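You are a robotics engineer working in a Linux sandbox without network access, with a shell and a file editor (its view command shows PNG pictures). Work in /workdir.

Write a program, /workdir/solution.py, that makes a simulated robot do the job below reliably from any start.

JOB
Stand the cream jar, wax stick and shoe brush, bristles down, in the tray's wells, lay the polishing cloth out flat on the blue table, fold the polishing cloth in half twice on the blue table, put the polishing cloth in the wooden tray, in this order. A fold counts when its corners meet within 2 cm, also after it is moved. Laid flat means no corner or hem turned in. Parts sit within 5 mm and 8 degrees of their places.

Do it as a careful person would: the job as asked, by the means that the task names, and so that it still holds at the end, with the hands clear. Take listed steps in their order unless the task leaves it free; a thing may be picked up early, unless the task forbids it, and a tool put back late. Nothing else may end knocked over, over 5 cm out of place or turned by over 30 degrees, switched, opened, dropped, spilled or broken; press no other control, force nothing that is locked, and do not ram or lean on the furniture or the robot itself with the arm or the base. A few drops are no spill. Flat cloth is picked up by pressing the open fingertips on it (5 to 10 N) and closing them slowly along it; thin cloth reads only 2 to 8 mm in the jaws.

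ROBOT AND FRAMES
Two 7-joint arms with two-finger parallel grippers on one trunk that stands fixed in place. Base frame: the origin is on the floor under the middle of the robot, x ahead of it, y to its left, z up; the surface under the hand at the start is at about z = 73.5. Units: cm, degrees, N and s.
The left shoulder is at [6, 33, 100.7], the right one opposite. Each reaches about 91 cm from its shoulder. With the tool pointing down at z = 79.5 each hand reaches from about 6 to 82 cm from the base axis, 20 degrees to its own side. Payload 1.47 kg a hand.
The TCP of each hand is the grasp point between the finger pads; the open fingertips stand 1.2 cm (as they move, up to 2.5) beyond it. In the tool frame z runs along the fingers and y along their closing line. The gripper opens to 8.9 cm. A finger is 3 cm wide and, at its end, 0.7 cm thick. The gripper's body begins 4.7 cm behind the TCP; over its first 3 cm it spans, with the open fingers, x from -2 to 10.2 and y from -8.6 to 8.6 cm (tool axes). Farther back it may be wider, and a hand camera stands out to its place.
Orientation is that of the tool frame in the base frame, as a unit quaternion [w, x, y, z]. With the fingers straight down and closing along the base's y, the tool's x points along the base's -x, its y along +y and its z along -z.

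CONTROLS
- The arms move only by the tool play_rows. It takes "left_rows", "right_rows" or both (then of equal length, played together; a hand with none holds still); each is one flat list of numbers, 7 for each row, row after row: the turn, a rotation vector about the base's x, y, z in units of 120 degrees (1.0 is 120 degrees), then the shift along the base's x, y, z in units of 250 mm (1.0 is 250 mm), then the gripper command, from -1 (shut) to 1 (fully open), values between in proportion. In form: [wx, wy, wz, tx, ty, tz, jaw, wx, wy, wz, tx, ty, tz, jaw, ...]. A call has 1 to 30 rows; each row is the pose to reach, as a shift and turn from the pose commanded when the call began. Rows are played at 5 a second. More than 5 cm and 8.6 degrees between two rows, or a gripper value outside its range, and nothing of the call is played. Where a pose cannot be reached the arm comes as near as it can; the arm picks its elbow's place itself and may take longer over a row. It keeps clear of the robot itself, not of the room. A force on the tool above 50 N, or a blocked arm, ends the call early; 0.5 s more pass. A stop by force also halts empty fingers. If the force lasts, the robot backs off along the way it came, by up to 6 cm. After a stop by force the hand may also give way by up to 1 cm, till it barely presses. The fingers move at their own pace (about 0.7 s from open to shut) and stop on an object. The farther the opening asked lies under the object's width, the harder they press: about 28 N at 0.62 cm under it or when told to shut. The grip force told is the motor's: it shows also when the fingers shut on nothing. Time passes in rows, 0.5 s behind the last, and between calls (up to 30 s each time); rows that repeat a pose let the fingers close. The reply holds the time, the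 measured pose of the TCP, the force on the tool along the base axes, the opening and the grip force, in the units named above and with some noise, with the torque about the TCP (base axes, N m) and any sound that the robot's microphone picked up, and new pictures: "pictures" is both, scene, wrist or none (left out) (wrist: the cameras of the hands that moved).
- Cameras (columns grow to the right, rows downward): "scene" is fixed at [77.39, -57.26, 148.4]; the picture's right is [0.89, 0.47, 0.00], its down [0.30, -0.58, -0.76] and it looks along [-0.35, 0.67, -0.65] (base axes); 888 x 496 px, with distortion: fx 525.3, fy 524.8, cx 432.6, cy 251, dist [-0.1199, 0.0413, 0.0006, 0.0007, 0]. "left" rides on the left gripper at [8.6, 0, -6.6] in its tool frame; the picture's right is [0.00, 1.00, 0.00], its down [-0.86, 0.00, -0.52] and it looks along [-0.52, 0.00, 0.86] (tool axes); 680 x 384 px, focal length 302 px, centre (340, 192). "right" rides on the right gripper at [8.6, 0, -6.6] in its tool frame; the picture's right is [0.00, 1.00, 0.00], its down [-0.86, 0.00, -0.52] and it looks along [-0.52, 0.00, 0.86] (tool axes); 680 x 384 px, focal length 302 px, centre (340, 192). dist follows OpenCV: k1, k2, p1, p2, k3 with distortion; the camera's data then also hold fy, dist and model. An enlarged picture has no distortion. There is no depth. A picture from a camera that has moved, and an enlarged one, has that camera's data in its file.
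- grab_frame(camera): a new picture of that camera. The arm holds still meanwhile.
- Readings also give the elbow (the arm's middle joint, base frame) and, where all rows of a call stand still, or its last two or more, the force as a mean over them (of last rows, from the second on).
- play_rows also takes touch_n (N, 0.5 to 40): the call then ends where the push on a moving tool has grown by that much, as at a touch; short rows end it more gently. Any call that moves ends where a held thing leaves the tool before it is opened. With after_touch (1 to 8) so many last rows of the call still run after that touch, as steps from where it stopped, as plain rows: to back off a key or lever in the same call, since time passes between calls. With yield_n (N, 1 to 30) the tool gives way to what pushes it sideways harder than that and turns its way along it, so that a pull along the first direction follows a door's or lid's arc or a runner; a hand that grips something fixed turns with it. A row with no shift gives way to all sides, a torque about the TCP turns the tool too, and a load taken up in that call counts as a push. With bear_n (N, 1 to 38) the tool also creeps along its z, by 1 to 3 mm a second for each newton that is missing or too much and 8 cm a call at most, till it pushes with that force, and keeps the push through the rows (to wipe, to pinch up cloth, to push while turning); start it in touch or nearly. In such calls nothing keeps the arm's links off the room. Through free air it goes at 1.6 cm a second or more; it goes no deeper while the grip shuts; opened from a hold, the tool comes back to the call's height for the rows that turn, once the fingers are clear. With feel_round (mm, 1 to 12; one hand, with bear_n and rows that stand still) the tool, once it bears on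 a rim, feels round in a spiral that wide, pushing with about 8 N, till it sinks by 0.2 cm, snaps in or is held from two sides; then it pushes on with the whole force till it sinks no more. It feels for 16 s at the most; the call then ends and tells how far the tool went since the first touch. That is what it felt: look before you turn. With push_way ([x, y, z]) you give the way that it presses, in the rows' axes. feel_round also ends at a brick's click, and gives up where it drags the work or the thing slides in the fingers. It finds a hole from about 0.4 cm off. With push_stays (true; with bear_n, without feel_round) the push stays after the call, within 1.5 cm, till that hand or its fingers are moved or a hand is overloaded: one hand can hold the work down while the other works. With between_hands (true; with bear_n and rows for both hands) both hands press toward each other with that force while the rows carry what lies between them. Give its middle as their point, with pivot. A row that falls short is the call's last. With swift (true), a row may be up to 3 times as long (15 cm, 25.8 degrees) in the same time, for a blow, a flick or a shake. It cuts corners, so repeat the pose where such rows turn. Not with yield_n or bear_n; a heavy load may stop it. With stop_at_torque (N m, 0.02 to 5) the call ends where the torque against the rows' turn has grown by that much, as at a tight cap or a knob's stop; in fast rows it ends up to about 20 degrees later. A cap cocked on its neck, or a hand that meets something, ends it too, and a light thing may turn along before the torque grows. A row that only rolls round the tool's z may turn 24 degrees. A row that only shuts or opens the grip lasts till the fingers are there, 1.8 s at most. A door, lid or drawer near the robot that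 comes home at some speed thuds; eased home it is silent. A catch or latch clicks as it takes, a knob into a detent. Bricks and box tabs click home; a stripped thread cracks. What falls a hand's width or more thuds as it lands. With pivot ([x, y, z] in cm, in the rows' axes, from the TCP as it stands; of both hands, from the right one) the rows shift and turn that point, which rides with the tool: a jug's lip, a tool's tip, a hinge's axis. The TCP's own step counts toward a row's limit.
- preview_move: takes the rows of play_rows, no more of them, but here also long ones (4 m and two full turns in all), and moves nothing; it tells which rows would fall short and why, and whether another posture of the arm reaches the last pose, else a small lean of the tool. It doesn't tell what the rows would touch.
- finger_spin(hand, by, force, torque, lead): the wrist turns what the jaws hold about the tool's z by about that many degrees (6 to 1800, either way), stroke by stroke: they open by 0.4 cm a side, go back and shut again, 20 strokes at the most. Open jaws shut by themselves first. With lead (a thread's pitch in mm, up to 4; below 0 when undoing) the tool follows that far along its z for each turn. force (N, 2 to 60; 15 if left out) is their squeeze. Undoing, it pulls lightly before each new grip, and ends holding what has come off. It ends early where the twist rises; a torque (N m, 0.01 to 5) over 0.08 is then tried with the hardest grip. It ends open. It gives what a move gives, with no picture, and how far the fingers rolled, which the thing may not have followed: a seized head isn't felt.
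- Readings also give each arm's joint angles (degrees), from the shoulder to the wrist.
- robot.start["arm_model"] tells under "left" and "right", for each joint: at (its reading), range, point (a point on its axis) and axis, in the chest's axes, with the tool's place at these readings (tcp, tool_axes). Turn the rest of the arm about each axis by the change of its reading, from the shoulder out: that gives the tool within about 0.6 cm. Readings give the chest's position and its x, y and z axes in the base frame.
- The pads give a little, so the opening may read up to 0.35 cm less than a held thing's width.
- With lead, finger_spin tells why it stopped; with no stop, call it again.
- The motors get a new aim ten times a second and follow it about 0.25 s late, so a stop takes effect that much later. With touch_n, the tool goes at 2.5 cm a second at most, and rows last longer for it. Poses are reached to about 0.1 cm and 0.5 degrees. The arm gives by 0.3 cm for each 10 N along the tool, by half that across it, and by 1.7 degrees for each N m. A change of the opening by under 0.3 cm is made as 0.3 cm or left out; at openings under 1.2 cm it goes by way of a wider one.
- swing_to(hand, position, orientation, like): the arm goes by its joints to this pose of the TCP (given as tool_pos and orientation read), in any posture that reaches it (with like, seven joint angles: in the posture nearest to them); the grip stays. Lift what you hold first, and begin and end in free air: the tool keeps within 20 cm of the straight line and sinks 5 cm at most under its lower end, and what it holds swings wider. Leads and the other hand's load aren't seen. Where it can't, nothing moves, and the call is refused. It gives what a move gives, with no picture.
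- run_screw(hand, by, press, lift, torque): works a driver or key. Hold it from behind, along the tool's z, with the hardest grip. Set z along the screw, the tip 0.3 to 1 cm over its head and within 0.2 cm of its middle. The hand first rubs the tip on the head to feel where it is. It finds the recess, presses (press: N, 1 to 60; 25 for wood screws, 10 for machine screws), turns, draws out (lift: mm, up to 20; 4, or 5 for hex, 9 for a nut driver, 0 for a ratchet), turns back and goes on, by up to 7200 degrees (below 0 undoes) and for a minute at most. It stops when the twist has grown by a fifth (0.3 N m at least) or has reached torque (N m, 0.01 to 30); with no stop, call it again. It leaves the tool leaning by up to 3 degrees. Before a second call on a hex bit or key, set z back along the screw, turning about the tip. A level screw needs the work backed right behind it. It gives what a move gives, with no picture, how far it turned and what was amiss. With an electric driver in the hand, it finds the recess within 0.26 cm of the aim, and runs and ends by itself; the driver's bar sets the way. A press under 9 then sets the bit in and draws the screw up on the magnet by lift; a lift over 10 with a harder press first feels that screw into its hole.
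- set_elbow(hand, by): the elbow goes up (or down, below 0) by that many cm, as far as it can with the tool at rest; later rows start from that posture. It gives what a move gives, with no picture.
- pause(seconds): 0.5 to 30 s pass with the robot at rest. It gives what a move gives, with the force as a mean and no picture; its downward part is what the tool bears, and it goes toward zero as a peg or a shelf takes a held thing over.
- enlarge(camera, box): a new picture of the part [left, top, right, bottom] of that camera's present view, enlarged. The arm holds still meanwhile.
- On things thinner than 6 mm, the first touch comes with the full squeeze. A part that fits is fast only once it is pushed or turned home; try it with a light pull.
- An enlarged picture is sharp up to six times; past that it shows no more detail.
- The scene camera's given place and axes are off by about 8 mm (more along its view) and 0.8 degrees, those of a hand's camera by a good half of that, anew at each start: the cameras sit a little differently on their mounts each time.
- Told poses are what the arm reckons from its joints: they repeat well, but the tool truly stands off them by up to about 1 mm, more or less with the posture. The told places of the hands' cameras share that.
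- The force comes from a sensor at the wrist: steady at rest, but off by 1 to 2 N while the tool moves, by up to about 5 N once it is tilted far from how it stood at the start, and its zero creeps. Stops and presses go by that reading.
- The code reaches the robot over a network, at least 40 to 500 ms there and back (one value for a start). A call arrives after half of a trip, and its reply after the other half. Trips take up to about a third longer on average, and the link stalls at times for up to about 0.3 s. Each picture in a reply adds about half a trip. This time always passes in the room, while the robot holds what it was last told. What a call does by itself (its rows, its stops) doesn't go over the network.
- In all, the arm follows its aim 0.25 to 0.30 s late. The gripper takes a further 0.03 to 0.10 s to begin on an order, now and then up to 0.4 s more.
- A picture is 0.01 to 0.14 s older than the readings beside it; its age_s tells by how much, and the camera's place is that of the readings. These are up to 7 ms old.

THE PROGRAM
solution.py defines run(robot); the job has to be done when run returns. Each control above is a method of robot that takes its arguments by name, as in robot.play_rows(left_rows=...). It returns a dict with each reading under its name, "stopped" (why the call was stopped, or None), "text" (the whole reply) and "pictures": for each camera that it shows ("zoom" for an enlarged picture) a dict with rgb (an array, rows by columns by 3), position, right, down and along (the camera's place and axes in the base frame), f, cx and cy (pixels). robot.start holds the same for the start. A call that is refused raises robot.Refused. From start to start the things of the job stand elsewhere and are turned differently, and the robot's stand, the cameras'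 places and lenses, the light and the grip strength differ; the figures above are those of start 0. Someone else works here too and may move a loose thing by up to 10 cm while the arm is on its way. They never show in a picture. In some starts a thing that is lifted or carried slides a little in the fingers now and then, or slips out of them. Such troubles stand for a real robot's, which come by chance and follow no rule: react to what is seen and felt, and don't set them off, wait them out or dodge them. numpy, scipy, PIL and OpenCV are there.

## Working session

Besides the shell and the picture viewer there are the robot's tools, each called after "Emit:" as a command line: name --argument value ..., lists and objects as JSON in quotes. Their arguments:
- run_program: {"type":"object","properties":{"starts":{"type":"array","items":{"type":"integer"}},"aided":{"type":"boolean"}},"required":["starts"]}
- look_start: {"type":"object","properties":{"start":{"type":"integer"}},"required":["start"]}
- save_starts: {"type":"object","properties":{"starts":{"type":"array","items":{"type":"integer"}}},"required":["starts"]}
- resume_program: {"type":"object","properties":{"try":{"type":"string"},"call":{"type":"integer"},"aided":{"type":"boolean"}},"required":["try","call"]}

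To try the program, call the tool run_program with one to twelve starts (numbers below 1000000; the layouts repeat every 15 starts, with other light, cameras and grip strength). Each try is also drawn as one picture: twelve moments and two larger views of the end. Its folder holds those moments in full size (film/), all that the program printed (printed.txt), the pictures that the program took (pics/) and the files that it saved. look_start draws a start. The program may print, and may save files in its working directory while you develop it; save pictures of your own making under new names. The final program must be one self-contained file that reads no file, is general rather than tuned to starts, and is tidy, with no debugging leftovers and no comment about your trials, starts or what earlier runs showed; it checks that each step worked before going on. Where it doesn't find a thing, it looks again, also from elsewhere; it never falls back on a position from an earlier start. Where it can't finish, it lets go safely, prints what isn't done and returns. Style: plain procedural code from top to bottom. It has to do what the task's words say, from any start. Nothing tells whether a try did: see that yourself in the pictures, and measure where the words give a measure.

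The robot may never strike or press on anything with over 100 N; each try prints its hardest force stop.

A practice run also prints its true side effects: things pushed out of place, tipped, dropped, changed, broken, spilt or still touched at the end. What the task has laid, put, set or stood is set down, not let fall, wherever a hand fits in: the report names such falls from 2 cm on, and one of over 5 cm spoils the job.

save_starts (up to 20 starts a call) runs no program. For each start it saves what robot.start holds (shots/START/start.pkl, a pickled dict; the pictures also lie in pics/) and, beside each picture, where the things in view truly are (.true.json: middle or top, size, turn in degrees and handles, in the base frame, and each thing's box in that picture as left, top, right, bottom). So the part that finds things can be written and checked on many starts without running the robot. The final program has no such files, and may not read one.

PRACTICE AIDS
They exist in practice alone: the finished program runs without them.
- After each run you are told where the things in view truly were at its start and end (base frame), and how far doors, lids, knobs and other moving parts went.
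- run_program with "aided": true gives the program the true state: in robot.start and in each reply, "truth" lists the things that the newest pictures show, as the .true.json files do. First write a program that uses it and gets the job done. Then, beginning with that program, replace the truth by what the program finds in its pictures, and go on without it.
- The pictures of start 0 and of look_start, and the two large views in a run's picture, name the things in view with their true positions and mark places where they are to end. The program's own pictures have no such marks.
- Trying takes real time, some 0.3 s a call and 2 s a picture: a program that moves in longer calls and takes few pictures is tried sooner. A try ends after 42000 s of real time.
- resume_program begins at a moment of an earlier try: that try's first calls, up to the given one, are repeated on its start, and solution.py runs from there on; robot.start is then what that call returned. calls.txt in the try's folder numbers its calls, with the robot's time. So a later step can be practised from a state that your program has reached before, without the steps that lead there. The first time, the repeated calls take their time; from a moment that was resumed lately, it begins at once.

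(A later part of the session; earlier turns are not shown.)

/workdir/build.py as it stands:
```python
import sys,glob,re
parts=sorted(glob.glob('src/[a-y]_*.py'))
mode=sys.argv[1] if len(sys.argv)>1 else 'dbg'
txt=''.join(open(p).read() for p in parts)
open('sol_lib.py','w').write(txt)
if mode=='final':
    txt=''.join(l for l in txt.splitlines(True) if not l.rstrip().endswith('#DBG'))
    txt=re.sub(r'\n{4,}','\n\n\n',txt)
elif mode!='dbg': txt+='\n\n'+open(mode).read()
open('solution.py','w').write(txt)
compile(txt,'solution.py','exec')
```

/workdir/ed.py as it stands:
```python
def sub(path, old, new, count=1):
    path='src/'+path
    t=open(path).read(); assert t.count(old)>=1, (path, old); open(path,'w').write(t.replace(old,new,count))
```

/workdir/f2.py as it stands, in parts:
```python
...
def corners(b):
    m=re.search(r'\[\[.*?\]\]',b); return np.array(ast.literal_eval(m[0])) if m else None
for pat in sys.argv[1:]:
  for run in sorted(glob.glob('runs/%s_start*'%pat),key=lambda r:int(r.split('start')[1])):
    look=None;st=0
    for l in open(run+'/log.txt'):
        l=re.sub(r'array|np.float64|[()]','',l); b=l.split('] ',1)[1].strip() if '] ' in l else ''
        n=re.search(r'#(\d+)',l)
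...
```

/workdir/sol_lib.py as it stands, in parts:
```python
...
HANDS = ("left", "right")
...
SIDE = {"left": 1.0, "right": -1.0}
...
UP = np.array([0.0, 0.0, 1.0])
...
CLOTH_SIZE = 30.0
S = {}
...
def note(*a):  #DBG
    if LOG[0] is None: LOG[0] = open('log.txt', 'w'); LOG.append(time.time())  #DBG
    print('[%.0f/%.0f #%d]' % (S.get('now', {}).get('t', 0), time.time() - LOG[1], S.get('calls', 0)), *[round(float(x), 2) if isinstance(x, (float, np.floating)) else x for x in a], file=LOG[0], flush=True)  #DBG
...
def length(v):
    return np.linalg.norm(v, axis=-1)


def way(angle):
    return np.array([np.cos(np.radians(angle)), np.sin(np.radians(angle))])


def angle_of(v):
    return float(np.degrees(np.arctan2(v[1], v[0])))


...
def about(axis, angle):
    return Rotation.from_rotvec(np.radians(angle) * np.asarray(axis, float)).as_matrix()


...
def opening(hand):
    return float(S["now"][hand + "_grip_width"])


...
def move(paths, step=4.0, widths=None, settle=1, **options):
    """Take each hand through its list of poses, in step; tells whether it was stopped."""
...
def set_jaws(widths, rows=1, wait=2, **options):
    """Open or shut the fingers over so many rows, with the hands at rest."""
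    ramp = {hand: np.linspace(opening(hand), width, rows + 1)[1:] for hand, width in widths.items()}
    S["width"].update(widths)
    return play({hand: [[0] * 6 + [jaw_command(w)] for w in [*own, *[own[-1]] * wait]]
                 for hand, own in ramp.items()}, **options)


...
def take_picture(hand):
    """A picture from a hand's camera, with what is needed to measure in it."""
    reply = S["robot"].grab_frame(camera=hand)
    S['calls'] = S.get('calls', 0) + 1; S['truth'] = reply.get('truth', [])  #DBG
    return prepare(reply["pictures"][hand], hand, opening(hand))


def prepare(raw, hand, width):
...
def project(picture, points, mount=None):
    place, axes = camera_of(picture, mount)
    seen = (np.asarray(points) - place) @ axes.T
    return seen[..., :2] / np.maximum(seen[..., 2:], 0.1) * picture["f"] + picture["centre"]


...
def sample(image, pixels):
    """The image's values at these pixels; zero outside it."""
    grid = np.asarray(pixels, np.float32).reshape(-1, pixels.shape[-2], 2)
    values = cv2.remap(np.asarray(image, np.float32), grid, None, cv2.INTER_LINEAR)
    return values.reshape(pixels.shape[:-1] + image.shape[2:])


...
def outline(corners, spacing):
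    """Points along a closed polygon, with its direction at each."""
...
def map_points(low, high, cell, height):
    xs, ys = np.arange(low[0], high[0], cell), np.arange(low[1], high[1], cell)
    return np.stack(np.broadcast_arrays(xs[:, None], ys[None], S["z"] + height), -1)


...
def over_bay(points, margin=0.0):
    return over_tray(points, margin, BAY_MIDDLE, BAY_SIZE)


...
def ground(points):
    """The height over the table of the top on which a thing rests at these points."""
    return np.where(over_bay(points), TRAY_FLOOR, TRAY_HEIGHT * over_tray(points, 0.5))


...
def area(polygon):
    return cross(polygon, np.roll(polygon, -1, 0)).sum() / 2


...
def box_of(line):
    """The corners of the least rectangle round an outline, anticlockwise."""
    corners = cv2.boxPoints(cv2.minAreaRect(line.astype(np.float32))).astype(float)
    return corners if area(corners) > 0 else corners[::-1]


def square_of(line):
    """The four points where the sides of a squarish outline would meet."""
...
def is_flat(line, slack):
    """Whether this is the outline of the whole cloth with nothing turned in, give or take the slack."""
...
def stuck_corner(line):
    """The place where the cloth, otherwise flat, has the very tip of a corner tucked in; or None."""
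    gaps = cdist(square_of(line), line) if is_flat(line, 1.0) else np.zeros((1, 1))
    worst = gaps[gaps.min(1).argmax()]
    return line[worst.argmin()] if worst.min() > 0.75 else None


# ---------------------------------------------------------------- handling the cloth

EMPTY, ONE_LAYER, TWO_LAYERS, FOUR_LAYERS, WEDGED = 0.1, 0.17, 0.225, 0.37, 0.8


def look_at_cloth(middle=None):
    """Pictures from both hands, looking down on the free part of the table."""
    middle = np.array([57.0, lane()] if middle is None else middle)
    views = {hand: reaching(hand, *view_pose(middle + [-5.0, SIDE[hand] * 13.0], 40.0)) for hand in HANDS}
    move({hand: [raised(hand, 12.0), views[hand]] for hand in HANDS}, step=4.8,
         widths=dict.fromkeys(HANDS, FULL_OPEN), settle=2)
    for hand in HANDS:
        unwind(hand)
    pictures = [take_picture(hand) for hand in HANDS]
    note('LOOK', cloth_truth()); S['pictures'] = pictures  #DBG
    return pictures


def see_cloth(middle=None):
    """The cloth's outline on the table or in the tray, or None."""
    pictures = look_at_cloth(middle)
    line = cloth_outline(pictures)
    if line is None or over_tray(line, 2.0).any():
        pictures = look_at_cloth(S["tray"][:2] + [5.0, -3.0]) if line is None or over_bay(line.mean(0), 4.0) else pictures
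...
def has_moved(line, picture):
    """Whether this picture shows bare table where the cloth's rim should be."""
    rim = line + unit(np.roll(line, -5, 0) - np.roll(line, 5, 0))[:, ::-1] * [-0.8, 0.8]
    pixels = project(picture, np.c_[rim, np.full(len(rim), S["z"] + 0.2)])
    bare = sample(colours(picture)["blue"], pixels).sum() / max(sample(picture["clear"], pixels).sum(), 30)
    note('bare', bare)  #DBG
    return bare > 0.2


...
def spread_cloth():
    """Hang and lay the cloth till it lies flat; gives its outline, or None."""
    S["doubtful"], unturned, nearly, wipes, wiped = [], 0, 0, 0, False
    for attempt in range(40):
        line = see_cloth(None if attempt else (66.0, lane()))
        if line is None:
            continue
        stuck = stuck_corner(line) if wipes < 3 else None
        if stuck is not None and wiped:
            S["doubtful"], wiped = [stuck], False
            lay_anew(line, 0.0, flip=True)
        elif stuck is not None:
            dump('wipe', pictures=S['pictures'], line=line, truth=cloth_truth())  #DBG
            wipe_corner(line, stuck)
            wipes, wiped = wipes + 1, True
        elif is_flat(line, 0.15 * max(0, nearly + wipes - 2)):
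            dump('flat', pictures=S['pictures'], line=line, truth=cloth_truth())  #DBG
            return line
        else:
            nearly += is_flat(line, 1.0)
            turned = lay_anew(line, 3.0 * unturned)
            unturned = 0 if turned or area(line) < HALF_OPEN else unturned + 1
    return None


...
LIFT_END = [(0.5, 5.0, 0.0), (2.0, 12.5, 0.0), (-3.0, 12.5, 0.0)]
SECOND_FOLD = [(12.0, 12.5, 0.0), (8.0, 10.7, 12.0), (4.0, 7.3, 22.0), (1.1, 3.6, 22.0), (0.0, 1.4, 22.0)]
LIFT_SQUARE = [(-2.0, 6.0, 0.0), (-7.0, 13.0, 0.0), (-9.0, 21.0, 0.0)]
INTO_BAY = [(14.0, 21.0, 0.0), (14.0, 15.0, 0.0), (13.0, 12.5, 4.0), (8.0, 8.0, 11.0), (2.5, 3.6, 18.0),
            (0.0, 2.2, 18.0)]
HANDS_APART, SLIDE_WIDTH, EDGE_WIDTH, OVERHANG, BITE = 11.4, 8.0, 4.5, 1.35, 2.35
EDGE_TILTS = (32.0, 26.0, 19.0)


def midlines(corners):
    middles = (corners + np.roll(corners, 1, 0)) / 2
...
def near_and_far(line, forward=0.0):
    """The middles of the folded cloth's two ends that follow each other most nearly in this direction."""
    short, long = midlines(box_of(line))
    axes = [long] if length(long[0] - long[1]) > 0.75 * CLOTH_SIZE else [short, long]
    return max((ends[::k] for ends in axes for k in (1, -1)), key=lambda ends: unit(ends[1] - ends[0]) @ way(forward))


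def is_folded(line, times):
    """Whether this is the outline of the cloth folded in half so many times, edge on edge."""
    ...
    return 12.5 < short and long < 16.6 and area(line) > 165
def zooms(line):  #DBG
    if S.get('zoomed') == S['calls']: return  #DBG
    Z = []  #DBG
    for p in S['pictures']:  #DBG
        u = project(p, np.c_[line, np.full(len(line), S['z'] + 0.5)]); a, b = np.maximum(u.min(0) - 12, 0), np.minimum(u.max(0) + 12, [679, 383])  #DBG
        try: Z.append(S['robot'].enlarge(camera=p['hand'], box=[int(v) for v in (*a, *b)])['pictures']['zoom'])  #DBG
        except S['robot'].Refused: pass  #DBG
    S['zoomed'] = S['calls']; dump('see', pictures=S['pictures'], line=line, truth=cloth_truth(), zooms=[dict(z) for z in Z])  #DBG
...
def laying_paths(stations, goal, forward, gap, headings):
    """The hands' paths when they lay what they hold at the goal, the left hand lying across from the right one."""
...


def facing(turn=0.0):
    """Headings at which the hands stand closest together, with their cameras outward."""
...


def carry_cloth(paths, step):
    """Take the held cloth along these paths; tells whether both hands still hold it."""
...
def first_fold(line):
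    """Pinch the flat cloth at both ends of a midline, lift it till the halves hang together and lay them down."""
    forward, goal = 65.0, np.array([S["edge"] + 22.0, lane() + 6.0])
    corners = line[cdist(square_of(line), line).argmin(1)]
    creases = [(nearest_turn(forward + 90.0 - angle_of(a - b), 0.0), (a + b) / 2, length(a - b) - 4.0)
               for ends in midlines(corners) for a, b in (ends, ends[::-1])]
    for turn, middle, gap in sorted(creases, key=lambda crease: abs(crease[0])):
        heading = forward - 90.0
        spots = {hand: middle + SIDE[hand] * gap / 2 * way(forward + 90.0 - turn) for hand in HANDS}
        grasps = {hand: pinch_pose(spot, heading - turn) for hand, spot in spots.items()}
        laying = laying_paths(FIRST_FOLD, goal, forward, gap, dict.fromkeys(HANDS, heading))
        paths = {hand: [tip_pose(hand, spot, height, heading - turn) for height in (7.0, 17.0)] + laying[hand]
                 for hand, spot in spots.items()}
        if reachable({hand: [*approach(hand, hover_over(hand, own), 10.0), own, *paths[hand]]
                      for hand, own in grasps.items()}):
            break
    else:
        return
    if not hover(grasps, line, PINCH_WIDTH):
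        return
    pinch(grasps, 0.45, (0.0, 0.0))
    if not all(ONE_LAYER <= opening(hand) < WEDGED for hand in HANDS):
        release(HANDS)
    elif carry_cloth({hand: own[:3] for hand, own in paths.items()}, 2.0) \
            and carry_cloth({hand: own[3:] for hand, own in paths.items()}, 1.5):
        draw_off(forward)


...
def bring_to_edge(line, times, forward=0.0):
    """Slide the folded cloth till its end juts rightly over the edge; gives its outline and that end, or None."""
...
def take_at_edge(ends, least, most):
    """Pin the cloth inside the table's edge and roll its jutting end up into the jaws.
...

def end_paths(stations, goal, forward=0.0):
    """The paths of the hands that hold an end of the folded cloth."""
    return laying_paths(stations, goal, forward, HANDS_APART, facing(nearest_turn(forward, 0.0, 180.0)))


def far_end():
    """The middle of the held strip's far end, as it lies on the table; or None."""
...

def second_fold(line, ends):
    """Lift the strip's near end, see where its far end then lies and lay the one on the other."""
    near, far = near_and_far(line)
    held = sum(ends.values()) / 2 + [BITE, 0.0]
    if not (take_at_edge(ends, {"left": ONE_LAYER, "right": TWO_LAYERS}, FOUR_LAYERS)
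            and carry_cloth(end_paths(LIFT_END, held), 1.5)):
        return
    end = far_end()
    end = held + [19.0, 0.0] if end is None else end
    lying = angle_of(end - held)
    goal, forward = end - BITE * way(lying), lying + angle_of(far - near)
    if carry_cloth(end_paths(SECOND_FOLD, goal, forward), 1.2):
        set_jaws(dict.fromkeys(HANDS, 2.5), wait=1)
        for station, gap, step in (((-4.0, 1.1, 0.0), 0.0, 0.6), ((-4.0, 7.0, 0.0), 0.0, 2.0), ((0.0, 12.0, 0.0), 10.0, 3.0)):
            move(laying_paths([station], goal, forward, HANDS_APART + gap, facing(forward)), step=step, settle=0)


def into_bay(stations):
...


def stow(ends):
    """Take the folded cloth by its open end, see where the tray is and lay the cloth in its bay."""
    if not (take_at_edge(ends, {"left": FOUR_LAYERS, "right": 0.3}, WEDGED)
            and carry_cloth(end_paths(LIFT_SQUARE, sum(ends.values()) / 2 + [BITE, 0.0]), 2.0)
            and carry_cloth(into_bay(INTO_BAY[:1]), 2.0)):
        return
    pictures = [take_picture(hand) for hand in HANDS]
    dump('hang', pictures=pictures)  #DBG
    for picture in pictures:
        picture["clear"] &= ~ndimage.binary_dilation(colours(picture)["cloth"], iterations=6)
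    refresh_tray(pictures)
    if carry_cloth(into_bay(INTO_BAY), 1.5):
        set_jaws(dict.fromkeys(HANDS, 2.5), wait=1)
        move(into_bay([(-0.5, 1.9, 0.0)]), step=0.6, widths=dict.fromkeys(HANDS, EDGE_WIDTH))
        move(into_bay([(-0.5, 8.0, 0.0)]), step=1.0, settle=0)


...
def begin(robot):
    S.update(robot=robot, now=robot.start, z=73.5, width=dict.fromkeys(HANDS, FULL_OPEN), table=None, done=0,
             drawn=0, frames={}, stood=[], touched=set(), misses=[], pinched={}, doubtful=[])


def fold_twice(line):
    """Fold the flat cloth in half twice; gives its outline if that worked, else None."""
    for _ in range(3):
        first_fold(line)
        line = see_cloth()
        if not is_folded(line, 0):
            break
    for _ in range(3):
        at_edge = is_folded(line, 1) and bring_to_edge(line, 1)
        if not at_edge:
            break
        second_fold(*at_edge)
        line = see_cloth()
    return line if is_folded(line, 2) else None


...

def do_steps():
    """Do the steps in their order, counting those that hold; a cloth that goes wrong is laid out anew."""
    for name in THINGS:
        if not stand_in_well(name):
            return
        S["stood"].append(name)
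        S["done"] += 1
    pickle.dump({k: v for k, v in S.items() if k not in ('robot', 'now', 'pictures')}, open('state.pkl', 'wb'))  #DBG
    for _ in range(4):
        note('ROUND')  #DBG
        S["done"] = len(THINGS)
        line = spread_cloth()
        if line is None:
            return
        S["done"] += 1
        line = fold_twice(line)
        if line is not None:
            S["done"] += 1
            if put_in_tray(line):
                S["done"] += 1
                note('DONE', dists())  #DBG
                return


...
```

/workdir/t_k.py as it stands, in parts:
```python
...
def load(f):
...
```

```bash
cd /workdir && cat > t_w.py <<'E'
import sys,re,glob,ast,numpy as np,pickle
np.set_printoptions(precision=1,suppress=True,linewidth=220)
def corners(b):
    m=re.search(r'\[\[.*?\]\]',b); return np.array(ast.literal_eval(m[0])) if m else None
for pat in sys.argv[1:]:
  for run in sorted(glob.glob('runs/%s_start*'%pat),key=lambda r:int(r.split('start')[1])):
    look=None;st=0
    for l in open(run+'/log.txt'):
        l=re.sub(r'array|np.float64|[()]','',l); b=l.split('] ',1)[1].strip() if '] ' in l else ''
        n=re.search(r'#(\d+)',l)
        if b.startswith('wiped'): F=b[6:]
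        elif b.startswith('snap w'):
            w=corners(b); h=np.array([ast.literal_eval(x) for x in re.findall(r'\[[^\[\]]*\]',b)[-2:]]); st=1; before=look; k=n[1]
        elif b.startswith('LOOK'):
            look=corners(b)
            if st and w is not None:
                i=np.linalg.norm(w[:,None,:2]-h[None,:,:2],axis=2); c,hh=np.unravel_index(i.argmin(),i.shape)
                print(run[5:8],run.split('start')[1],k,'ABCD'[c],'moved',np.linalg.norm(w-before,axis=1),'to finger %.1f'%i.min(),'after',np.linalg.norm(look-w,axis=1),re.sub(r'\.\d+','',F))
            st=0
E
python3 t_w.py 082 080
```

```text
082 45 344 D moved [6.9 4.1 5.2 9.2] to finger 3.0 after [28.5 11.3 19.  46.7] [ -9 -10  10] [ 4  6 24]
082 45 597 B moved [2.6 5.2 2.9 1.5] to finger 0.5 after [1.1 3.9 0.8 0.1] [ 5  6 11] [-3.   1 22]
082 45 684 D moved [1.9 1.  2.  4.5] to finger 0.8 after [0.7 0.2 1.  3.7] [ 3 -4  8] [-4 -0 22]
082 47 153 B moved [2.7 4.9 2.5 1.4] to finger 0.9 after [1.  4.  0.6 0.2] [ 5.  -4  9] [-4 -1 24]
082 47 220 B moved [2.1 4.8 2.6 1.1] to finger 0.4 after [0.6 6.4 0.8 0.1] [ 4  5 10] [-2  2 23]
082 49 231 D moved [2.5 0.2 3.  5.2] to finger 0.3 after [1.  0.2 0.7 4.2] [ 6 -6 12. ] [-3.  -0 22]
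082 51 451 B moved [5.1 5.5 4.6 3.2] to finger 1.3 after [21.5 22.1 15.4 21.8] [-9 -9.  10] [ 3.   4 22]
082 55 155 A moved [3.1 2.2 0.9 2. ] to finger 1.4 after [3.2 0.9 0.2 1.2] [ 4 -3  8. ] [-4 -3 24]
082 55 402 D moved [3.2 2.4 4.1 5. ] to finger 1.5 after [ 9.6  9.1  9.7 13.7] [-7  8.  12. ] [ 0 -1.  22]
082 55 693 D moved [2.5 1.2 2.3 4.6] to finger 0.8 after [0.8 0.1 0.7 4.2] [ 2 -3  9] [-3 -1 23]
080 30 624 D moved [5.7 3.4 5.5 4.5] to finger 3.9 after [1.1 0.8 3.  7.7] [-5  4  3] [ 7 -6 22]
080 30 938 B moved [3.8 6.  3.2 1.8] to finger 0.8 after [0.4 2.7 0.  0. ] [-6 -4  9] [-1 -0 23]
080 30 1008 D moved [2.1 1.1 3.4 5.3] to finger 1.2 after [1.8 0.4 2.3 4.6] [4 5 9] [-3  1 22]
080 32 550 D moved [5.5 3.1 5.5 5.6] to finger 2.5 after [1.7 0.9 0.8 0.7] [ 6  4 12] [-6 -4 23]
080 32 621 B moved [2.4 3.8 2.3 1.3] to finger 0.7 after [1.1 3.7 0.8 0.1] [ 5  3 11] [-3  1 24. ]
080 32 862 B moved [0.8 1.2 1.5 0.5] to finger 5.8 after [0.1 0.  0.  0. ] [ 1 -4  7] [-4 -2 23]
080 33 208 B moved [3.5 4.9 4.  1.8] to finger 0.6 after [0.6 2.9 0.9 0.3] [-5  5 10] [-0  0 22]
080 33 470 A moved [4.2 3.4 1.9 3.1] to finger 0.4 after [2.7 0.1 0.1 0.4] [-4  5  9] [-1  0 23]
080 34 614 B moved [1.3 3.2 2.3 1. ] to finger 5.1 after [0.1 0.1 0.  0. ] [-0  1  0] [-3  2 24]
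080 34 684 B moved [3.3 2.7 2.3 1.8] to finger 0.6 after [0.1 0.2 0.1 0. ] [-0  0  4] [-5  2 23]
080 35 360 B moved [3.1 6.1 3.  1.6] to finger 0.4 after [0.2 2.3 0.4 0.1] [-4 -5.   7] [-2.  -0 23]
080 35 963 B moved [4.5 8.2 5.2 0.9] to finger 2.3 after [1.2 5.2 2.1 0.2] [-6  5 10] [-0 -2 23]
080 35 1034 B moved [3.7 4.3 3.4 1.9] to finger 1.2 after [1.2 5.6 1.3 0.2] [7 7 9] [-4  0 23. ]
080 37 242 D moved [7.4 3.9 6.8 5.9] to finger 3.6 after [2.7 0.9 1.7 4.8] [ 6  6 -0] [-10  -9  22]
080 37 342 D moved [3.7 1.5 3.4 6.4] to finger 0.9 after [0.2 0.  0.  2.3] [-4 -4  8] [-2 -0 24]
080 37 757 D moved [2.8 1.5 3.1 6.5] to finger 1.2 after [0.3 0.2 1.1 3.7] [ 5  4 10] [-3  1 23]
080 37 828 D moved [3.3 1.3 2.2 5.1] to finger 0.4 after [1.  0.1 0.2 3.8] [ 5  4 11] [-1  0 23]
080 41 651 B moved [3.2 6.7 2.8 1.7] to finger 0.3 after [1.4 4.5 0.7 0.2] [ 6  5.  11. ] [-3.   1 24]
080 42 315 B moved [2.8 4.8 2.3 1.3] to finger 0.7 after [0.8 3.4 0.1 0. ] [ 5  5 10] [-4  1 23]
080 44 775 B moved [5.6 6.9 6.2 3.6] to finger 1.6 after [12.9 12.1  9.8 20.9] [-12  13  13] [ 7 -6 23]
```

```bash
cd /workdir && cp -r src old/src085 && cat > /tmp/e.py <<'E'
from ed import sub
# --- visual check of the folded cloth's top
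sub('d_cloth.py','''    return line[worst.argmin()] if worst.min() > 0.75 else None
''','''    return line[worst.argmin()] if worst.min() > 0.75 else None


def close_up(hand, line):
    """An enlarged picture of the cloth from this hand's camera."""
    picture = take_picture(hand)
    pixels = project(picture, np.c_[line, np.full(len(line), S["z"] + 0.5)])
    box = np.clip([pixels.min(0) - 12, pixels.max(0) + 12], 0, np.array(picture["clear"].shape[::-1]) - 1)
    reply = S["robot"].enlarge(camera=hand, box=box.astype(int).ravel().tolist())
    return prepare(reply["pictures"]["zoom"], hand, opening(hand))


def inner_edges(picture, line, depth):
    """The area that hems and rucks take up on top of the folded cloth, deeper than this inside its outline."""
    cell, (a, b) = 0.05, box_of(line)[:2]
    spin = about(UP, angle_of(b - a))
    local = line @ spin[:2, :2]
    grid = map_points(local.min(0) - 0.5, local.max(0) + 0.5, cell, 0.6 + ground(line.mean(0)))
    inside = cv2.fillPoly(np.zeros(grid.shape[:2], np.uint8), [np.int32((local - grid[0, 0, :2])[:, ::-1] / cell)], 1)
    pixels = project(picture, grid @ spin.T)
    level = np.log(sample(picture["rgb"][..., :2].sum(-1), pixels) + 20)
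    clear = ndimage.minimum_filter(sample(picture["clear"], pixels), 25) > 0.99
    return cell ** 2 * sum(np.sum(clear & (np.abs(ndimage.gaussian_filter(level, (1.5, 4.0)[::k], (2, 0)[::k])) > 0.018)
                                  & (ndimage.minimum_filter(inside, (int(2 * depth / cell), 21)[::k]) > 0))
                           for k in (1, -1))
''')
sub('d_cloth.py','''    gaps = cdist(square_of(line), line) if is_flat(line, 1.0) else np.zeros((1, 1))
    worst''','''    if not is_flat(line, 2.0 if area(line) > (CLOTH_SIZE - 1.4) ** 2 else 1.0):
        return None
    gaps = cdist(square_of(line), line)
    worst''')
sub('e_spread.py','''    """Whether this picture shows bare table where the cloth's rim should be."""
    rim''','''    """Whether this picture shows bare table where the cloth's rim should be, unless that proved untrue just before."""
    rim''')
sub('e_spread.py','''    return bare > 0.2
''','''    moved = bare > 0.2 and length(line.mean(0) - S["missed at"]) > 0.5
    S["missed at"] = line.mean(0) if moved else S["missed at"]
    return moved
''')
sub('e_spread.py','for attempt in range(40):','for attempt in range(60):')
sub('e_spread.py','stuck = stuck_corner(line) if wipes < 3 else None','stuck = stuck_corner(line) if wipes < 4 else None')
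sub('y_main.py','pinched={}, doubtful=[])','pinched={}, doubtful=[])\n    S["missed at"] = np.zeros(2)')
# --- folds
sub('f_fold.py','''        spots = {hand: middle + SIDE[hand] * gap / 2 * way(forward + 90.0 - turn) for hand in HANDS}
''','''        spots = {hand: middle + SIDE[hand] * gap / 2 * way(forward + 90.0 - turn - CREASE_SKEW) for hand in HANDS}
''')
sub('f_fold.py','''EDGE_TILTS = (32.0, 26.0, 19.0)
''','''EDGE_TILTS = (32.0, 26.0, 19.0)
# The outer layer has the longer way round the second crease; these two make up for that.
CREASE_SKEW, OVERLAP = 0.75, 0.2
''')
sub('f_fold.py','''def zooms(line):  #DBG''','''

def is_neat(line, depth):
    """Whether the cloth is folded in half twice, with no hem or ruck that both cameras see this deep inside it."""
    note('neat?', depth, is_folded(line, 2) and [inner_edges(close_up(hand, line), line, depth) for hand in HANDS])  #DBG
    return is_folded(line, 2) and any(inner_edges(close_up(hand, line), line, depth) < 0.05 for hand in HANDS)
def zooms(line):  #DBG''')
sub('f_fold.py','''def second_fold(line, ends):
    """Lift the strip's near end, see where its far end then lies and lay the one on the other."""
    near, far = near_and_far(line)
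    held = sum(ends.values()) / 2 + [BITE, 0.0]
    if not (take_at_edge(ends, {"left": ONE_LAYER, "right": TWO_LAYERS}, FOUR_LAYERS)
            and carry_cloth(end_paths(LIFT_END, held), 1.5)):
        return
    end = far_end()
    end = held + [19.0, 0.0] if end is None else end
    lying = angle_of(end - held)
    goal, forward = end - BITE * way(lying), lying + angle_of(far - near)
    if carry_cloth(end_paths(SECOND_FOLD, goal, forward), 1.2):
        set_jaws(dict.fromkeys(HANDS, 2.5), wait=1)
        for station, gap, step in (((-4.0, 1.1, 0.0), 0.0, 0.6), ((-4.0, 7.0, 0.0), 0.0, 2.0), ((0.0, 12.0, 0.0), 10.0, 3.0)):
            move(laying_paths([station], goal, forward, HANDS_APART + gap, facing(forward)), step=step, settle=0)
''','''def second_fold(line, held):
    """Lift the strip's held end, see where its far end then lies and lay the one on the other; tells if it got there."""
    near, far = near_and_far(line)
    if not carry_cloth(end_paths(LIFT_END, held), 1.5):
        return False
    end = far_end()
    end = held + [19.0, 0.0] if end is None else end
    lying = angle_of(end - held)
    goal, forward = end - (BITE - OVERLAP) * way(lying), lying + angle_of(far - near)
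    if not carry_cloth(end_paths(SECOND_FOLD, goal, forward), 1.2):
        return False
    set_jaws(dict.fromkeys(HANDS, 2.5), wait=1)
    for station, gap, step in (((-4.0, 1.1, 0.0), 0.0, 0.6), ((-4.0, 7.0, 0.0), 0.0, 2.0), ((0.0, 12.0, 0.0), 10.0, 3.0)):
        move(laying_paths([station], goal, forward, HANDS_APART + gap, facing(forward)), step=step, settle=0)
    return True
''')
sub('f_fold.py','''def stow(ends):
    """Take the folded cloth by its open end, see where the tray is and lay the cloth in its bay."""
    if not (take_at_edge(ends, {"left": FOUR_LAYERS, "right": 0.3}, WEDGED)
            and carry_cloth(end_paths(LIFT_SQUARE, sum(ends.values()) / 2 + [BITE, 0.0]), 2.0)
            and carry_cloth(into_bay(INTO_BAY[:1]), 2.0)):
        return
''','''def stow(held):
    """Lift the folded cloth by its held end, see where the tray is and lay it in the bay; tells if it got there."""
    if not (carry_cloth(end_paths(LIFT_SQUARE, held), 2.0) and carry_cloth(into_bay(INTO_BAY[:1]), 2.0)):
        return False
''')
sub('f_fold.py','''    if carry_cloth(into_bay(INTO_BAY), 1.5):
        set_jaws(dict.fromkeys(HANDS, 2.5), wait=1)
        move(into_bay([(-0.5, 1.9, 0.0)]), step=0.6, widths=dict.fromkeys(HANDS, EDGE_WIDTH))
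        move(into_bay([(-0.5, 8.0, 0.0)]), step=1.0, settle=0)
''','''    if not carry_cloth(into_bay(INTO_BAY), 1.5):
        return False
    set_jaws(dict.fromkeys(HANDS, 2.5), wait=1)
    move(into_bay([(-0.5, 1.9, 0.0)]), step=0.6, widths=dict.fromkeys(HANDS, EDGE_WIDTH))
    move(into_bay([(-0.5, 8.0, 0.0)]), step=1.0, settle=0)
    return True
''')
sub('f_fold.py','''def end_paths(stations''','''def take_end(line, times, forward=0.0):
    """Get all layers of the folded cloth's rear end into the jaws; gives its last outline and the place held, or None."""
    least, most = (((ONE_LAYER, TWO_LAYERS), FOUR_LAYERS), ((FOUR_LAYERS, 0.3), WEDGED))[times - 1]
    for attempt in range(3):
        at_edge = is_folded(line, times) and bring_to_edge(line, times, 0.0 if attempt else forward)
        if not at_edge:
            break
        line, ends = at_edge
        if take_at_edge(ends, dict(zip(HANDS, least)), most):
            return line, sum(ends.values()) / 2 + [BITE, 0.0]
        line = see_cloth()
    return None


def end_paths(stations''')
sub('y_main.py',open('src/y_main.py').read().split('def fold_twice')[1].split('def do_steps')[0].join(['def fold_twice','']),'''def fold_twice(line, leeway):
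    """Fold the flat cloth in half twice; gives its outline if that worked, else None."""
    for _ in range(3):
        first_fold(line)
        line = see_cloth()
        if not is_folded(line, 0):
            break
    taken = take_end(line, 1)
    line = see_cloth() if taken and second_fold(*taken) else None
    return line if is_neat(line, leeway) else None


def put_in_tray(line, leeway):
    """Turn the folded cloth's open end to the table's edge and stow it; tells whether it lies folded in the bay."""
    taken = take_end(line, 2, forward=180.0)
    line = see_cloth() if taken and stow(taken[1]) else None
    return is_neat(line, leeway) and over_bay(line, 0.3).mean() > 0.95


''')
sub('y_main.py','    for _ in range(4):\n','    for leeway in (1.6, 1.7, 1.8, 1.9, 2.0):\n')
sub('y_main.py','line = fold_twice(line)','line = fold_twice(line, leeway)')
sub('y_main.py','if put_in_tray(line):','if put_in_tray(line, leeway + 0.3):')
E
python3 -c "import sys; sys.path.insert(0,'.'); exec(open('/tmp/e.py').read())" && sed -i 's/"missed at"/"alarm"/g' src/*.py && python3 - <<'E'
from ed import sub
sub('y_main.py','pinched={}, doubtful=[])\n    S["alarm"] = np.zeros(2)','pinched={}, doubtful=[], alarm=np.zeros(2))')
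E
python3 build.py && cat > t_se2.py <<'E'
from t_k import *
import sol_lib
rows=pickle.load(open('tmp/see_rows.pkl','rb'))
o=[]
for r in rows:
    if r[1]=='strip' or not (12.5<r[3] and r[4]<16.6): continue
    d=load(r[0]); line=d['line']
    s=[inner_edges(prepare(d['zooms'][k],d['pictures'][k]['hand'],8.89),line,1.6+0.3*(r[1]=='tray')) for k in (0,1)]
    if min(s)>0.02: o.append('%s %s %.1f %.2f'%(r[0][5:8]+'_'+r[0].split('start')[1][:7],r[1][0],r[2],min(s)))
print('; '.join(o))
E
python3 t_se2.py
```

```text
080_37/d453 s 2.6 0.29; 080_42/d771 s 16.7 3.75; 080_42/d782 s 16.6 6.26; 080_42/d809 s 16.5 7.60; 080_42/d822 s 16.4 7.50; 080_42/d849 s 16.5 7.98; 080_42/d862 s 16.5 7.49; 080_42/d889 s 16.5 7.86; 080_43/d540 s 1.8 0.02; 080_44/d469 s 2.1 0.32; 082_47/d344 s 1.8 0.61; 082_48/d254 s 2.9 0.83; 082_48/d265 s 2.9 1.12; 082_48/d278 s 2.9 1.04; 082_48/d305 t 2.8 0.63; 082_49/d366 s 1.8 0.06; 082_51/d887 s 2.5 0.42; 082_51/d967 t 6.5 1.09; 082_57/d264 s 1.7 0.18; 082_66/d279 s 0.9 1.90
```

```bash
cd /workdir && sed -i 's/^CREASE_SKEW, OVERLAP = .*/CREASE_SKEW, OVERLAP = 0.5, 0.25/' src/f_fold.py && python3 build.py && python3 -m pyflakes solution.py
```

```text
python3.13: No module named pyflakes
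```

Emit:
run_program --starts '[60,61,63,65,67,68,70,71,72,73,74,81]' --aided true

```text
start 60: the program ran to its end; ended at 597 s after 314 calls; force stops 0; side effects: none; picture: runs/086_start60/film.png
truly, at the start (base frame, cm): shoe brush middle [71.0, 24.0, 75.2], turned -90.0 degrees; cream jar middle [75.2, 15.1, 75.5], turned -47.0 degrees; wax stick middle [76.1, 22.1, 76.4], turned -179.0 degrees; polishing cloth middle [77.2, -7.7, 75.4], its own corners [[71.5, 2.2, 73.6], [76.1, -6.4, 73.6], [88.1, -13.0, 70.6], [70.2, -8.4, 73.8]], 25% lying open; blue table top [59.0, 0.5, 73.5], turned 0.0 degrees; wooden tray top [48.5, 20.0, 74.1], turned -90.0 degrees; wooden tray middle [52.0, 20.0, 74.8], turned -90.0 degrees; ninth strap end middle [58.6, -38.8, 82.3], turned to 125.0 degrees (shut 0.0, open 125.0); first strap end middle [62.2, -38.3, 82.2], turned to 125.0 degrees (shut 0.0, open 125.0); second strap end middle [64.5, -38.3, 82.2], turned to 125.0 degrees (shut 0.0, open 125.0); medium punch middle [48.6, 40.0, 76.5], turned -90.0 degrees; small punch middle [44.2, 40.0, 76.5], turned -90.0 degrees; small punch middle [39.8, 40.0, 76.5], turned -90.0 degrees; third strap end middle [67.0, -38.7, 82.2], turned to 125.0 degrees (shut 0.0, open 125.0); eighth strap end middle [58.6, -45.2, 82.3], turned to 125.0 degrees (shut 0.0, open 125.0); small punch middle [50.8, 44.0, 76.5], turned -90.0 degrees
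truly, at the end (base frame, cm): shoe brush middle [61.8, 24.8, 75.8], turned -90.0 degrees; cream jar middle [61.7, 16.9, 76.1], turned -62.0 degrees; wax stick middle [61.8, 12.1, 77.0], turned 91.0 degrees; polishing cloth middle [49.1, 20.2, 74.5], its own corners [[42.5, 27.4, 75.1], [42.2, 27.0, 74.3], [42.1, 27.1, 74.5], [42.4, 27.4, 74.9]], 24% lying open; blue table top [59.0, 0.5, 73.5], turned 0.0 degrees; wooden tray top [48.5, 20.0, 74.1], turned -90.0 degrees; small punch middle [35.4, 40.0, 76.5], turned -90.0 degrees; small punch middle [39.8, 40.0, 76.5], turned -90.0 degrees; medium punch middle [37.6, 44.0, 76.5], turned -90.0 degrees; medium punch middle [33.2, 44.0, 76.5], turned -90.0 degrees; small punch middle [44.2, 40.0, 76.5], turned -90.0 degrees; large punch middle [42.0, 44.0, 76.5], turned -90.0 degrees; medium punch middle [46.4, 44.0, 76.5], turned -90.0 degrees; medium punch middle [48.6, 40.0, 76.5], turned -90.0 degrees; small punch middle [50.8, 44.0, 76.5], turned -90.0 degrees; punch rack middle [42.0, 42.0, 74.6], turned -90.0 degrees
truly, parts that move: ninth strap end turns from 0 (shut) to 125 (open) degrees: 125 at the start, 125 to 125 on the way, 125 at the end; first strap end turns from 0 (shut) to 125 (open) degrees: 125 at the start, 125 to 125 on the way, 125 at the end; second strap end turns from 0 (shut) to 125 (open) degrees: 125 at the start, 125 to 125 on the way, 125 at the end; third strap end turns from 0 (shut) to 125 (open) degrees: 125 at the start, 125 to 125 on the way, 125 at the end; eighth strap end turns from 0 (shut) to 125 (open) degrees: 125 at the start, 125 to 125 on the way, 125 at the end; fifth strap end turns from 0 (shut) to 125 (open) degrees: 125 at the start, 125 to 125 on the way, 125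 at the end; seventh strap end turns from 0 (shut) to 125 (open) degrees: 125 at the start, 125 to 125 on the way, 125 at the end; sixth strap end turns from 0 (shut) to 125 (open) degrees: 125 at the start, 125 to 125 on the way, 125 at the end
t 597.0

start 61: the program ran to its end; ended at 875 s after 432 calls; force stops 0; side effects: none; picture: runs/086_start61/film.png
truly, at the start (base frame, cm): shoe brush middle [75.9, 37.6, 75.2], turned 32.0 degrees; cream jar middle [76.0, 16.3, 75.5], turned 49.0 degrees; wax stick middle [66.1, -6.2, 76.4], turned -87.0 degrees; polishing cloth middle [73.0, -2.6, 75.9], its own corners [[70.3, 7.6, 73.6], [71.5, -3.2, 73.6], [82.5, -8.7, 75.2], [67.8, -1.5, 73.6]], 18% lying open; blue table top [59.0, 5.5, 73.5], turned 0.0 degrees; wooden tray top [48.5, 25.0, 74.1], turned -90.0 degrees; guide plate middle [29.0, 64.5, 75.3], turned -90.0 degrees; top plate middle [37.2, 64.5, 75.8], turned -90.0 degrees; medium punch middle [33.2, 49.0, 76.5], turned -90.0 degrees; medium punch middle [37.6, 49.0, 76.5], turned -90.0 degrees; large punch middle [42.0, 49.0, 76.5], turned -90.0 degrees; small punch middle [35.4, 45.0, 76.5], turned -90.0 degrees; die base middle [46.5, 64.5, 78.6], turned -90.0 degrees; small punch middle [39.8, 45.0, 76.5], turned -90.0 degrees; medium punch middle [46.4, 49.0, 76.5], turned -90.0 degrees; small punch middle [44.2, 45.0, 76.5], turned -90.0 degrees
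truly, at the end (base frame, cm): shoe brush middle [61.6, 29.8, 75.8], turned -91.0 degrees; cream jar middle [61.8, 22.0, 76.1], turned -62.0 degrees; wax stick middle [61.9, 17.1, 77.0], turned 69.0 degrees; polishing cloth middle [48.9, 25.2, 74.5], its own corners [[42.3, 32.3, 75.2], [42.2, 32.3, 74.3], [42.2, 32.4, 74.5], [42.1, 32.3, 74.9]], 25% lying open; blue table top [59.0, 5.5, 73.5], turned 0.0 degrees; wooden tray top [48.5, 25.0, 74.1], turned -90.0 degrees; small punch middle [35.4, 45.0, 76.5], turned -90.0 degrees; small punch middle [39.8, 45.0, 76.5], turned -90.0 degrees; medium punch middle [37.6, 49.0, 76.5], turned -90.0 degrees; small punch middle [44.2, 45.0, 76.5], turned -90.0 degrees; medium punch middle [33.2, 49.0, 76.5], turned -90.0 degrees; large punch middle [42.0, 49.0, 76.5], turned -90.0 degrees; medium punch middle [46.4, 49.0, 76.5], turned -90.0 degrees; medium punch middle [48.6, 45.0, 76.5], turned -90.0 degrees; punch rack middle [42.0, 47.0, 74.6], turned -90.0 degrees; small punch middle [50.8, 49.0, 76.5], turned -90.0 degrees
truly, parts that move: ninth strap end turns from 0 (shut) to 125 (open) degrees: 125 at the start, 125 to 125 on the way, 125 at the end; first strap end turns from 0 (shut) to 125 (open) degrees: 125 at the start, 125 to 125 on the way, 125 at the end; eighth strap end turns from 0 (shut) to 125 (open) degrees: 125 at the start, 125 to 125 on the way, 125 at the end; third strap end turns from 0 (shut) to 125 (open) degrees: 125 at the start, 125 to 125 on the way, 125 at the end; seventh strap end turns from 0 (shut) to 125 (open) degrees: 125 at the start, 125 to 125 on the way, 125 at the end; sixth strap end turns from 0 (shut) to 125 (open) degrees: 125 at the start, 125 to 125 on the way,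 125 at the end; fourth strap end turns from 0 (shut) to 125 (open) degrees: 125 at the start, 125 to 125 on the way, 125 at the end; fifth strap end turns from 0 (shut) to 125 (open) degrees: 125 at the start, 125 to 125 on the way, 125 at the end
t 875.2

start 63: the program ran to its end; ended at 686 s after 318 calls; force stops 0; side effects: none; picture: runs/086_start63/film.png
truly, at the start (base frame, cm): shoe brush middle [75.7, -3.3, 75.2], turned -40.0 degrees; cream jar middle [71.9, -20.2, 75.5], turned 167.0 degrees; wax stick middle [52.4, -11.0, 76.4], turned 103.0 degrees; polishing cloth middle [67.2, -18.1, 75.4], its own corners [[65.7, -7.0, 73.6], [68.6, -16.3, 73.6], [76.6, -29.5, 74.0], [58.5, -17.2, 73.7]], 29% lying open; blue table top [59.0, -9.5, 73.5], turned 0.0 degrees; wooden tray top [48.5, 10.0, 74.1], turned -90.0 degrees; ninth strap end middle [58.6, -48.8, 82.3], turned to 125.0 degrees (shut 0.0, open 125.0); first strap end middle [62.2, -48.3, 82.2], turned to 125.0 degrees (shut 0.0, open 125.0); second strap end middle [64.5, -48.3, 82.2], turned to 125.0 degrees (shut 0.0, open 125.0); eighth strap end middle [58.6, -55.2, 82.3], turned to 125.0 degrees (shut 0.0, open 125.0); third strap end middle [67.0, -48.7, 82.2], turned to 125.0 degrees (shut 0.0, open 125.0); moulded upper middle [61.2, -52.1, 78.1], turned 0.0 degrees; fourth strap end middle [68.9, -51.2, 82.2], turned to 125.0 degrees (shut 0.0, open 125.0); small punch middle [39.8, 30.0, 76.5], turned -90.0 degrees; small punch middle [35.4, 30.0, 76.5], turned -90.0 degrees; small punch middle [44.2, 30.0, 76.5], turned -90.0 degrees
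truly, at the end (base frame, cm): shoe brush middle [61.8, 14.7, 75.8], turned -90.0 degrees; cream jar middle [61.8, 7.0, 76.1], turned -104.0 degrees; wax stick middle [61.8, 2.1, 77.0], turned 14.0 degrees; polishing cloth middle [49.1, 10.3, 74.5], its own corners [[42.4, 17.2, 75.0], [42.2, 17.4, 74.8], [41.9, 17.2, 74.4], [41.9, 17.1, 74.2]], 25% lying open; blue table top [59.0, -9.5, 73.5], turned 0.0 degrees; wooden tray top [48.5, 10.0, 74.1], turned -90.0 degrees; medium punch middle [37.6, 34.0, 76.5], turned -90.0 degrees; medium punch middle [33.2, 34.0, 76.5], turned -90.0 degrees; large punch middle [42.0, 34.0, 76.5], turned -90.0 degrees; small punch middle [35.4, 30.0, 76.5], turned -90.0 degrees; small punch middle [39.8, 30.0, 76.5], turned -90.0 degrees; medium punch middle [46.4, 34.0, 76.5], turned -90.0 degrees; small punch middle [44.2, 30.0, 76.5], turned -90.0 degrees; top plate middle [37.2, 49.5, 75.8], turned -90.0 degrees; guide plate middle [29.0, 49.5, 75.3], turned -90.0 degrees; small punch middle [50.8, 34.0, 76.5], turned -90.0 degrees
truly, parts that move: ninth strap end turns from 0 (shut) to 125 (open) degrees: 125 at the start, 125 to 125 on the way, 125 at the end; first strap end turns from 0 (shut) to 125 (open) degrees: 125 at the start, 125 to 125 on the way, 125 at the end; second strap end turns from 0 (shut) to 125 (open) degrees: 125 at the start, 125 to 125 on the way, 125 at the end; eighth strap end turns from 0 (shut) to 125 (open) degrees: 125 at the start, 125 to 125 on the way, 125 at the end; third strap end turns from 0 (shut) to 125 (open) degrees: 125 at the start, 125 to 125 on the way, 125 at the end; fourth strap end turns from 0 (shut) to 125 (open) degrees: 125 at the start, 125 to 125 on the way, 125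 at the end; fifth strap end turns from 0 (shut) to 125 (open) degrees: 125 at the start, 125 to 125 on the way, 125 at the end; seventh strap end turns from 0 (shut) to 125 (open) degrees: 125 at the start, 125 to 125 on the way, 125 at the end
t 685.8

start 65: the program ran to its end; ended at 609 s after 325 calls; force stops 0; side effects: none; picture: runs/086_start65/film.png
truly, at the start (base frame, cm): shoe brush middle [73.2, 22.4, 75.2], turned 158.0 degrees; cream jar middle [67.4, 2.7, 75.5], turned -8.0 degrees; wax stick middle [73.4, 12.5, 76.4], turned -149.0 degrees; polishing cloth middle [78.1, -8.3, 75.5], its own corners [[72.6, 1.1, 73.6], [76.4, -8.7, 73.6], [87.0, -17.2, 69.8], [72.0, -7.4, 73.6]], 24% lying open; blue table top [59.0, 0.5, 73.5], turned 0.0 degrees; wooden tray top [48.5, 20.0, 74.1], turned -90.0 degrees; top plate middle [37.2, 59.5, 75.8], turned -90.0 degrees; guide plate middle [29.0, 59.5, 75.3], turned -90.0 degrees; medium punch middle [33.2, 44.0, 76.5], turned -90.0 degrees; medium punch middle [37.6, 44.0, 76.5], turned -90.0 degrees; die base middle [46.5, 59.5, 78.6], turned -90.0 degrees; large punch middle [42.0, 44.0, 76.5], turned -90.0 degrees; small punch middle [35.4, 40.0, 76.5], turned -90.0 degrees; medium punch middle [46.4, 44.0, 76.5], turned -90.0 degrees; small punch middle [39.8, 40.0, 76.5], turned -90.0 degrees; small punch middle [44.2, 40.0, 76.5], turned -90.0 degrees
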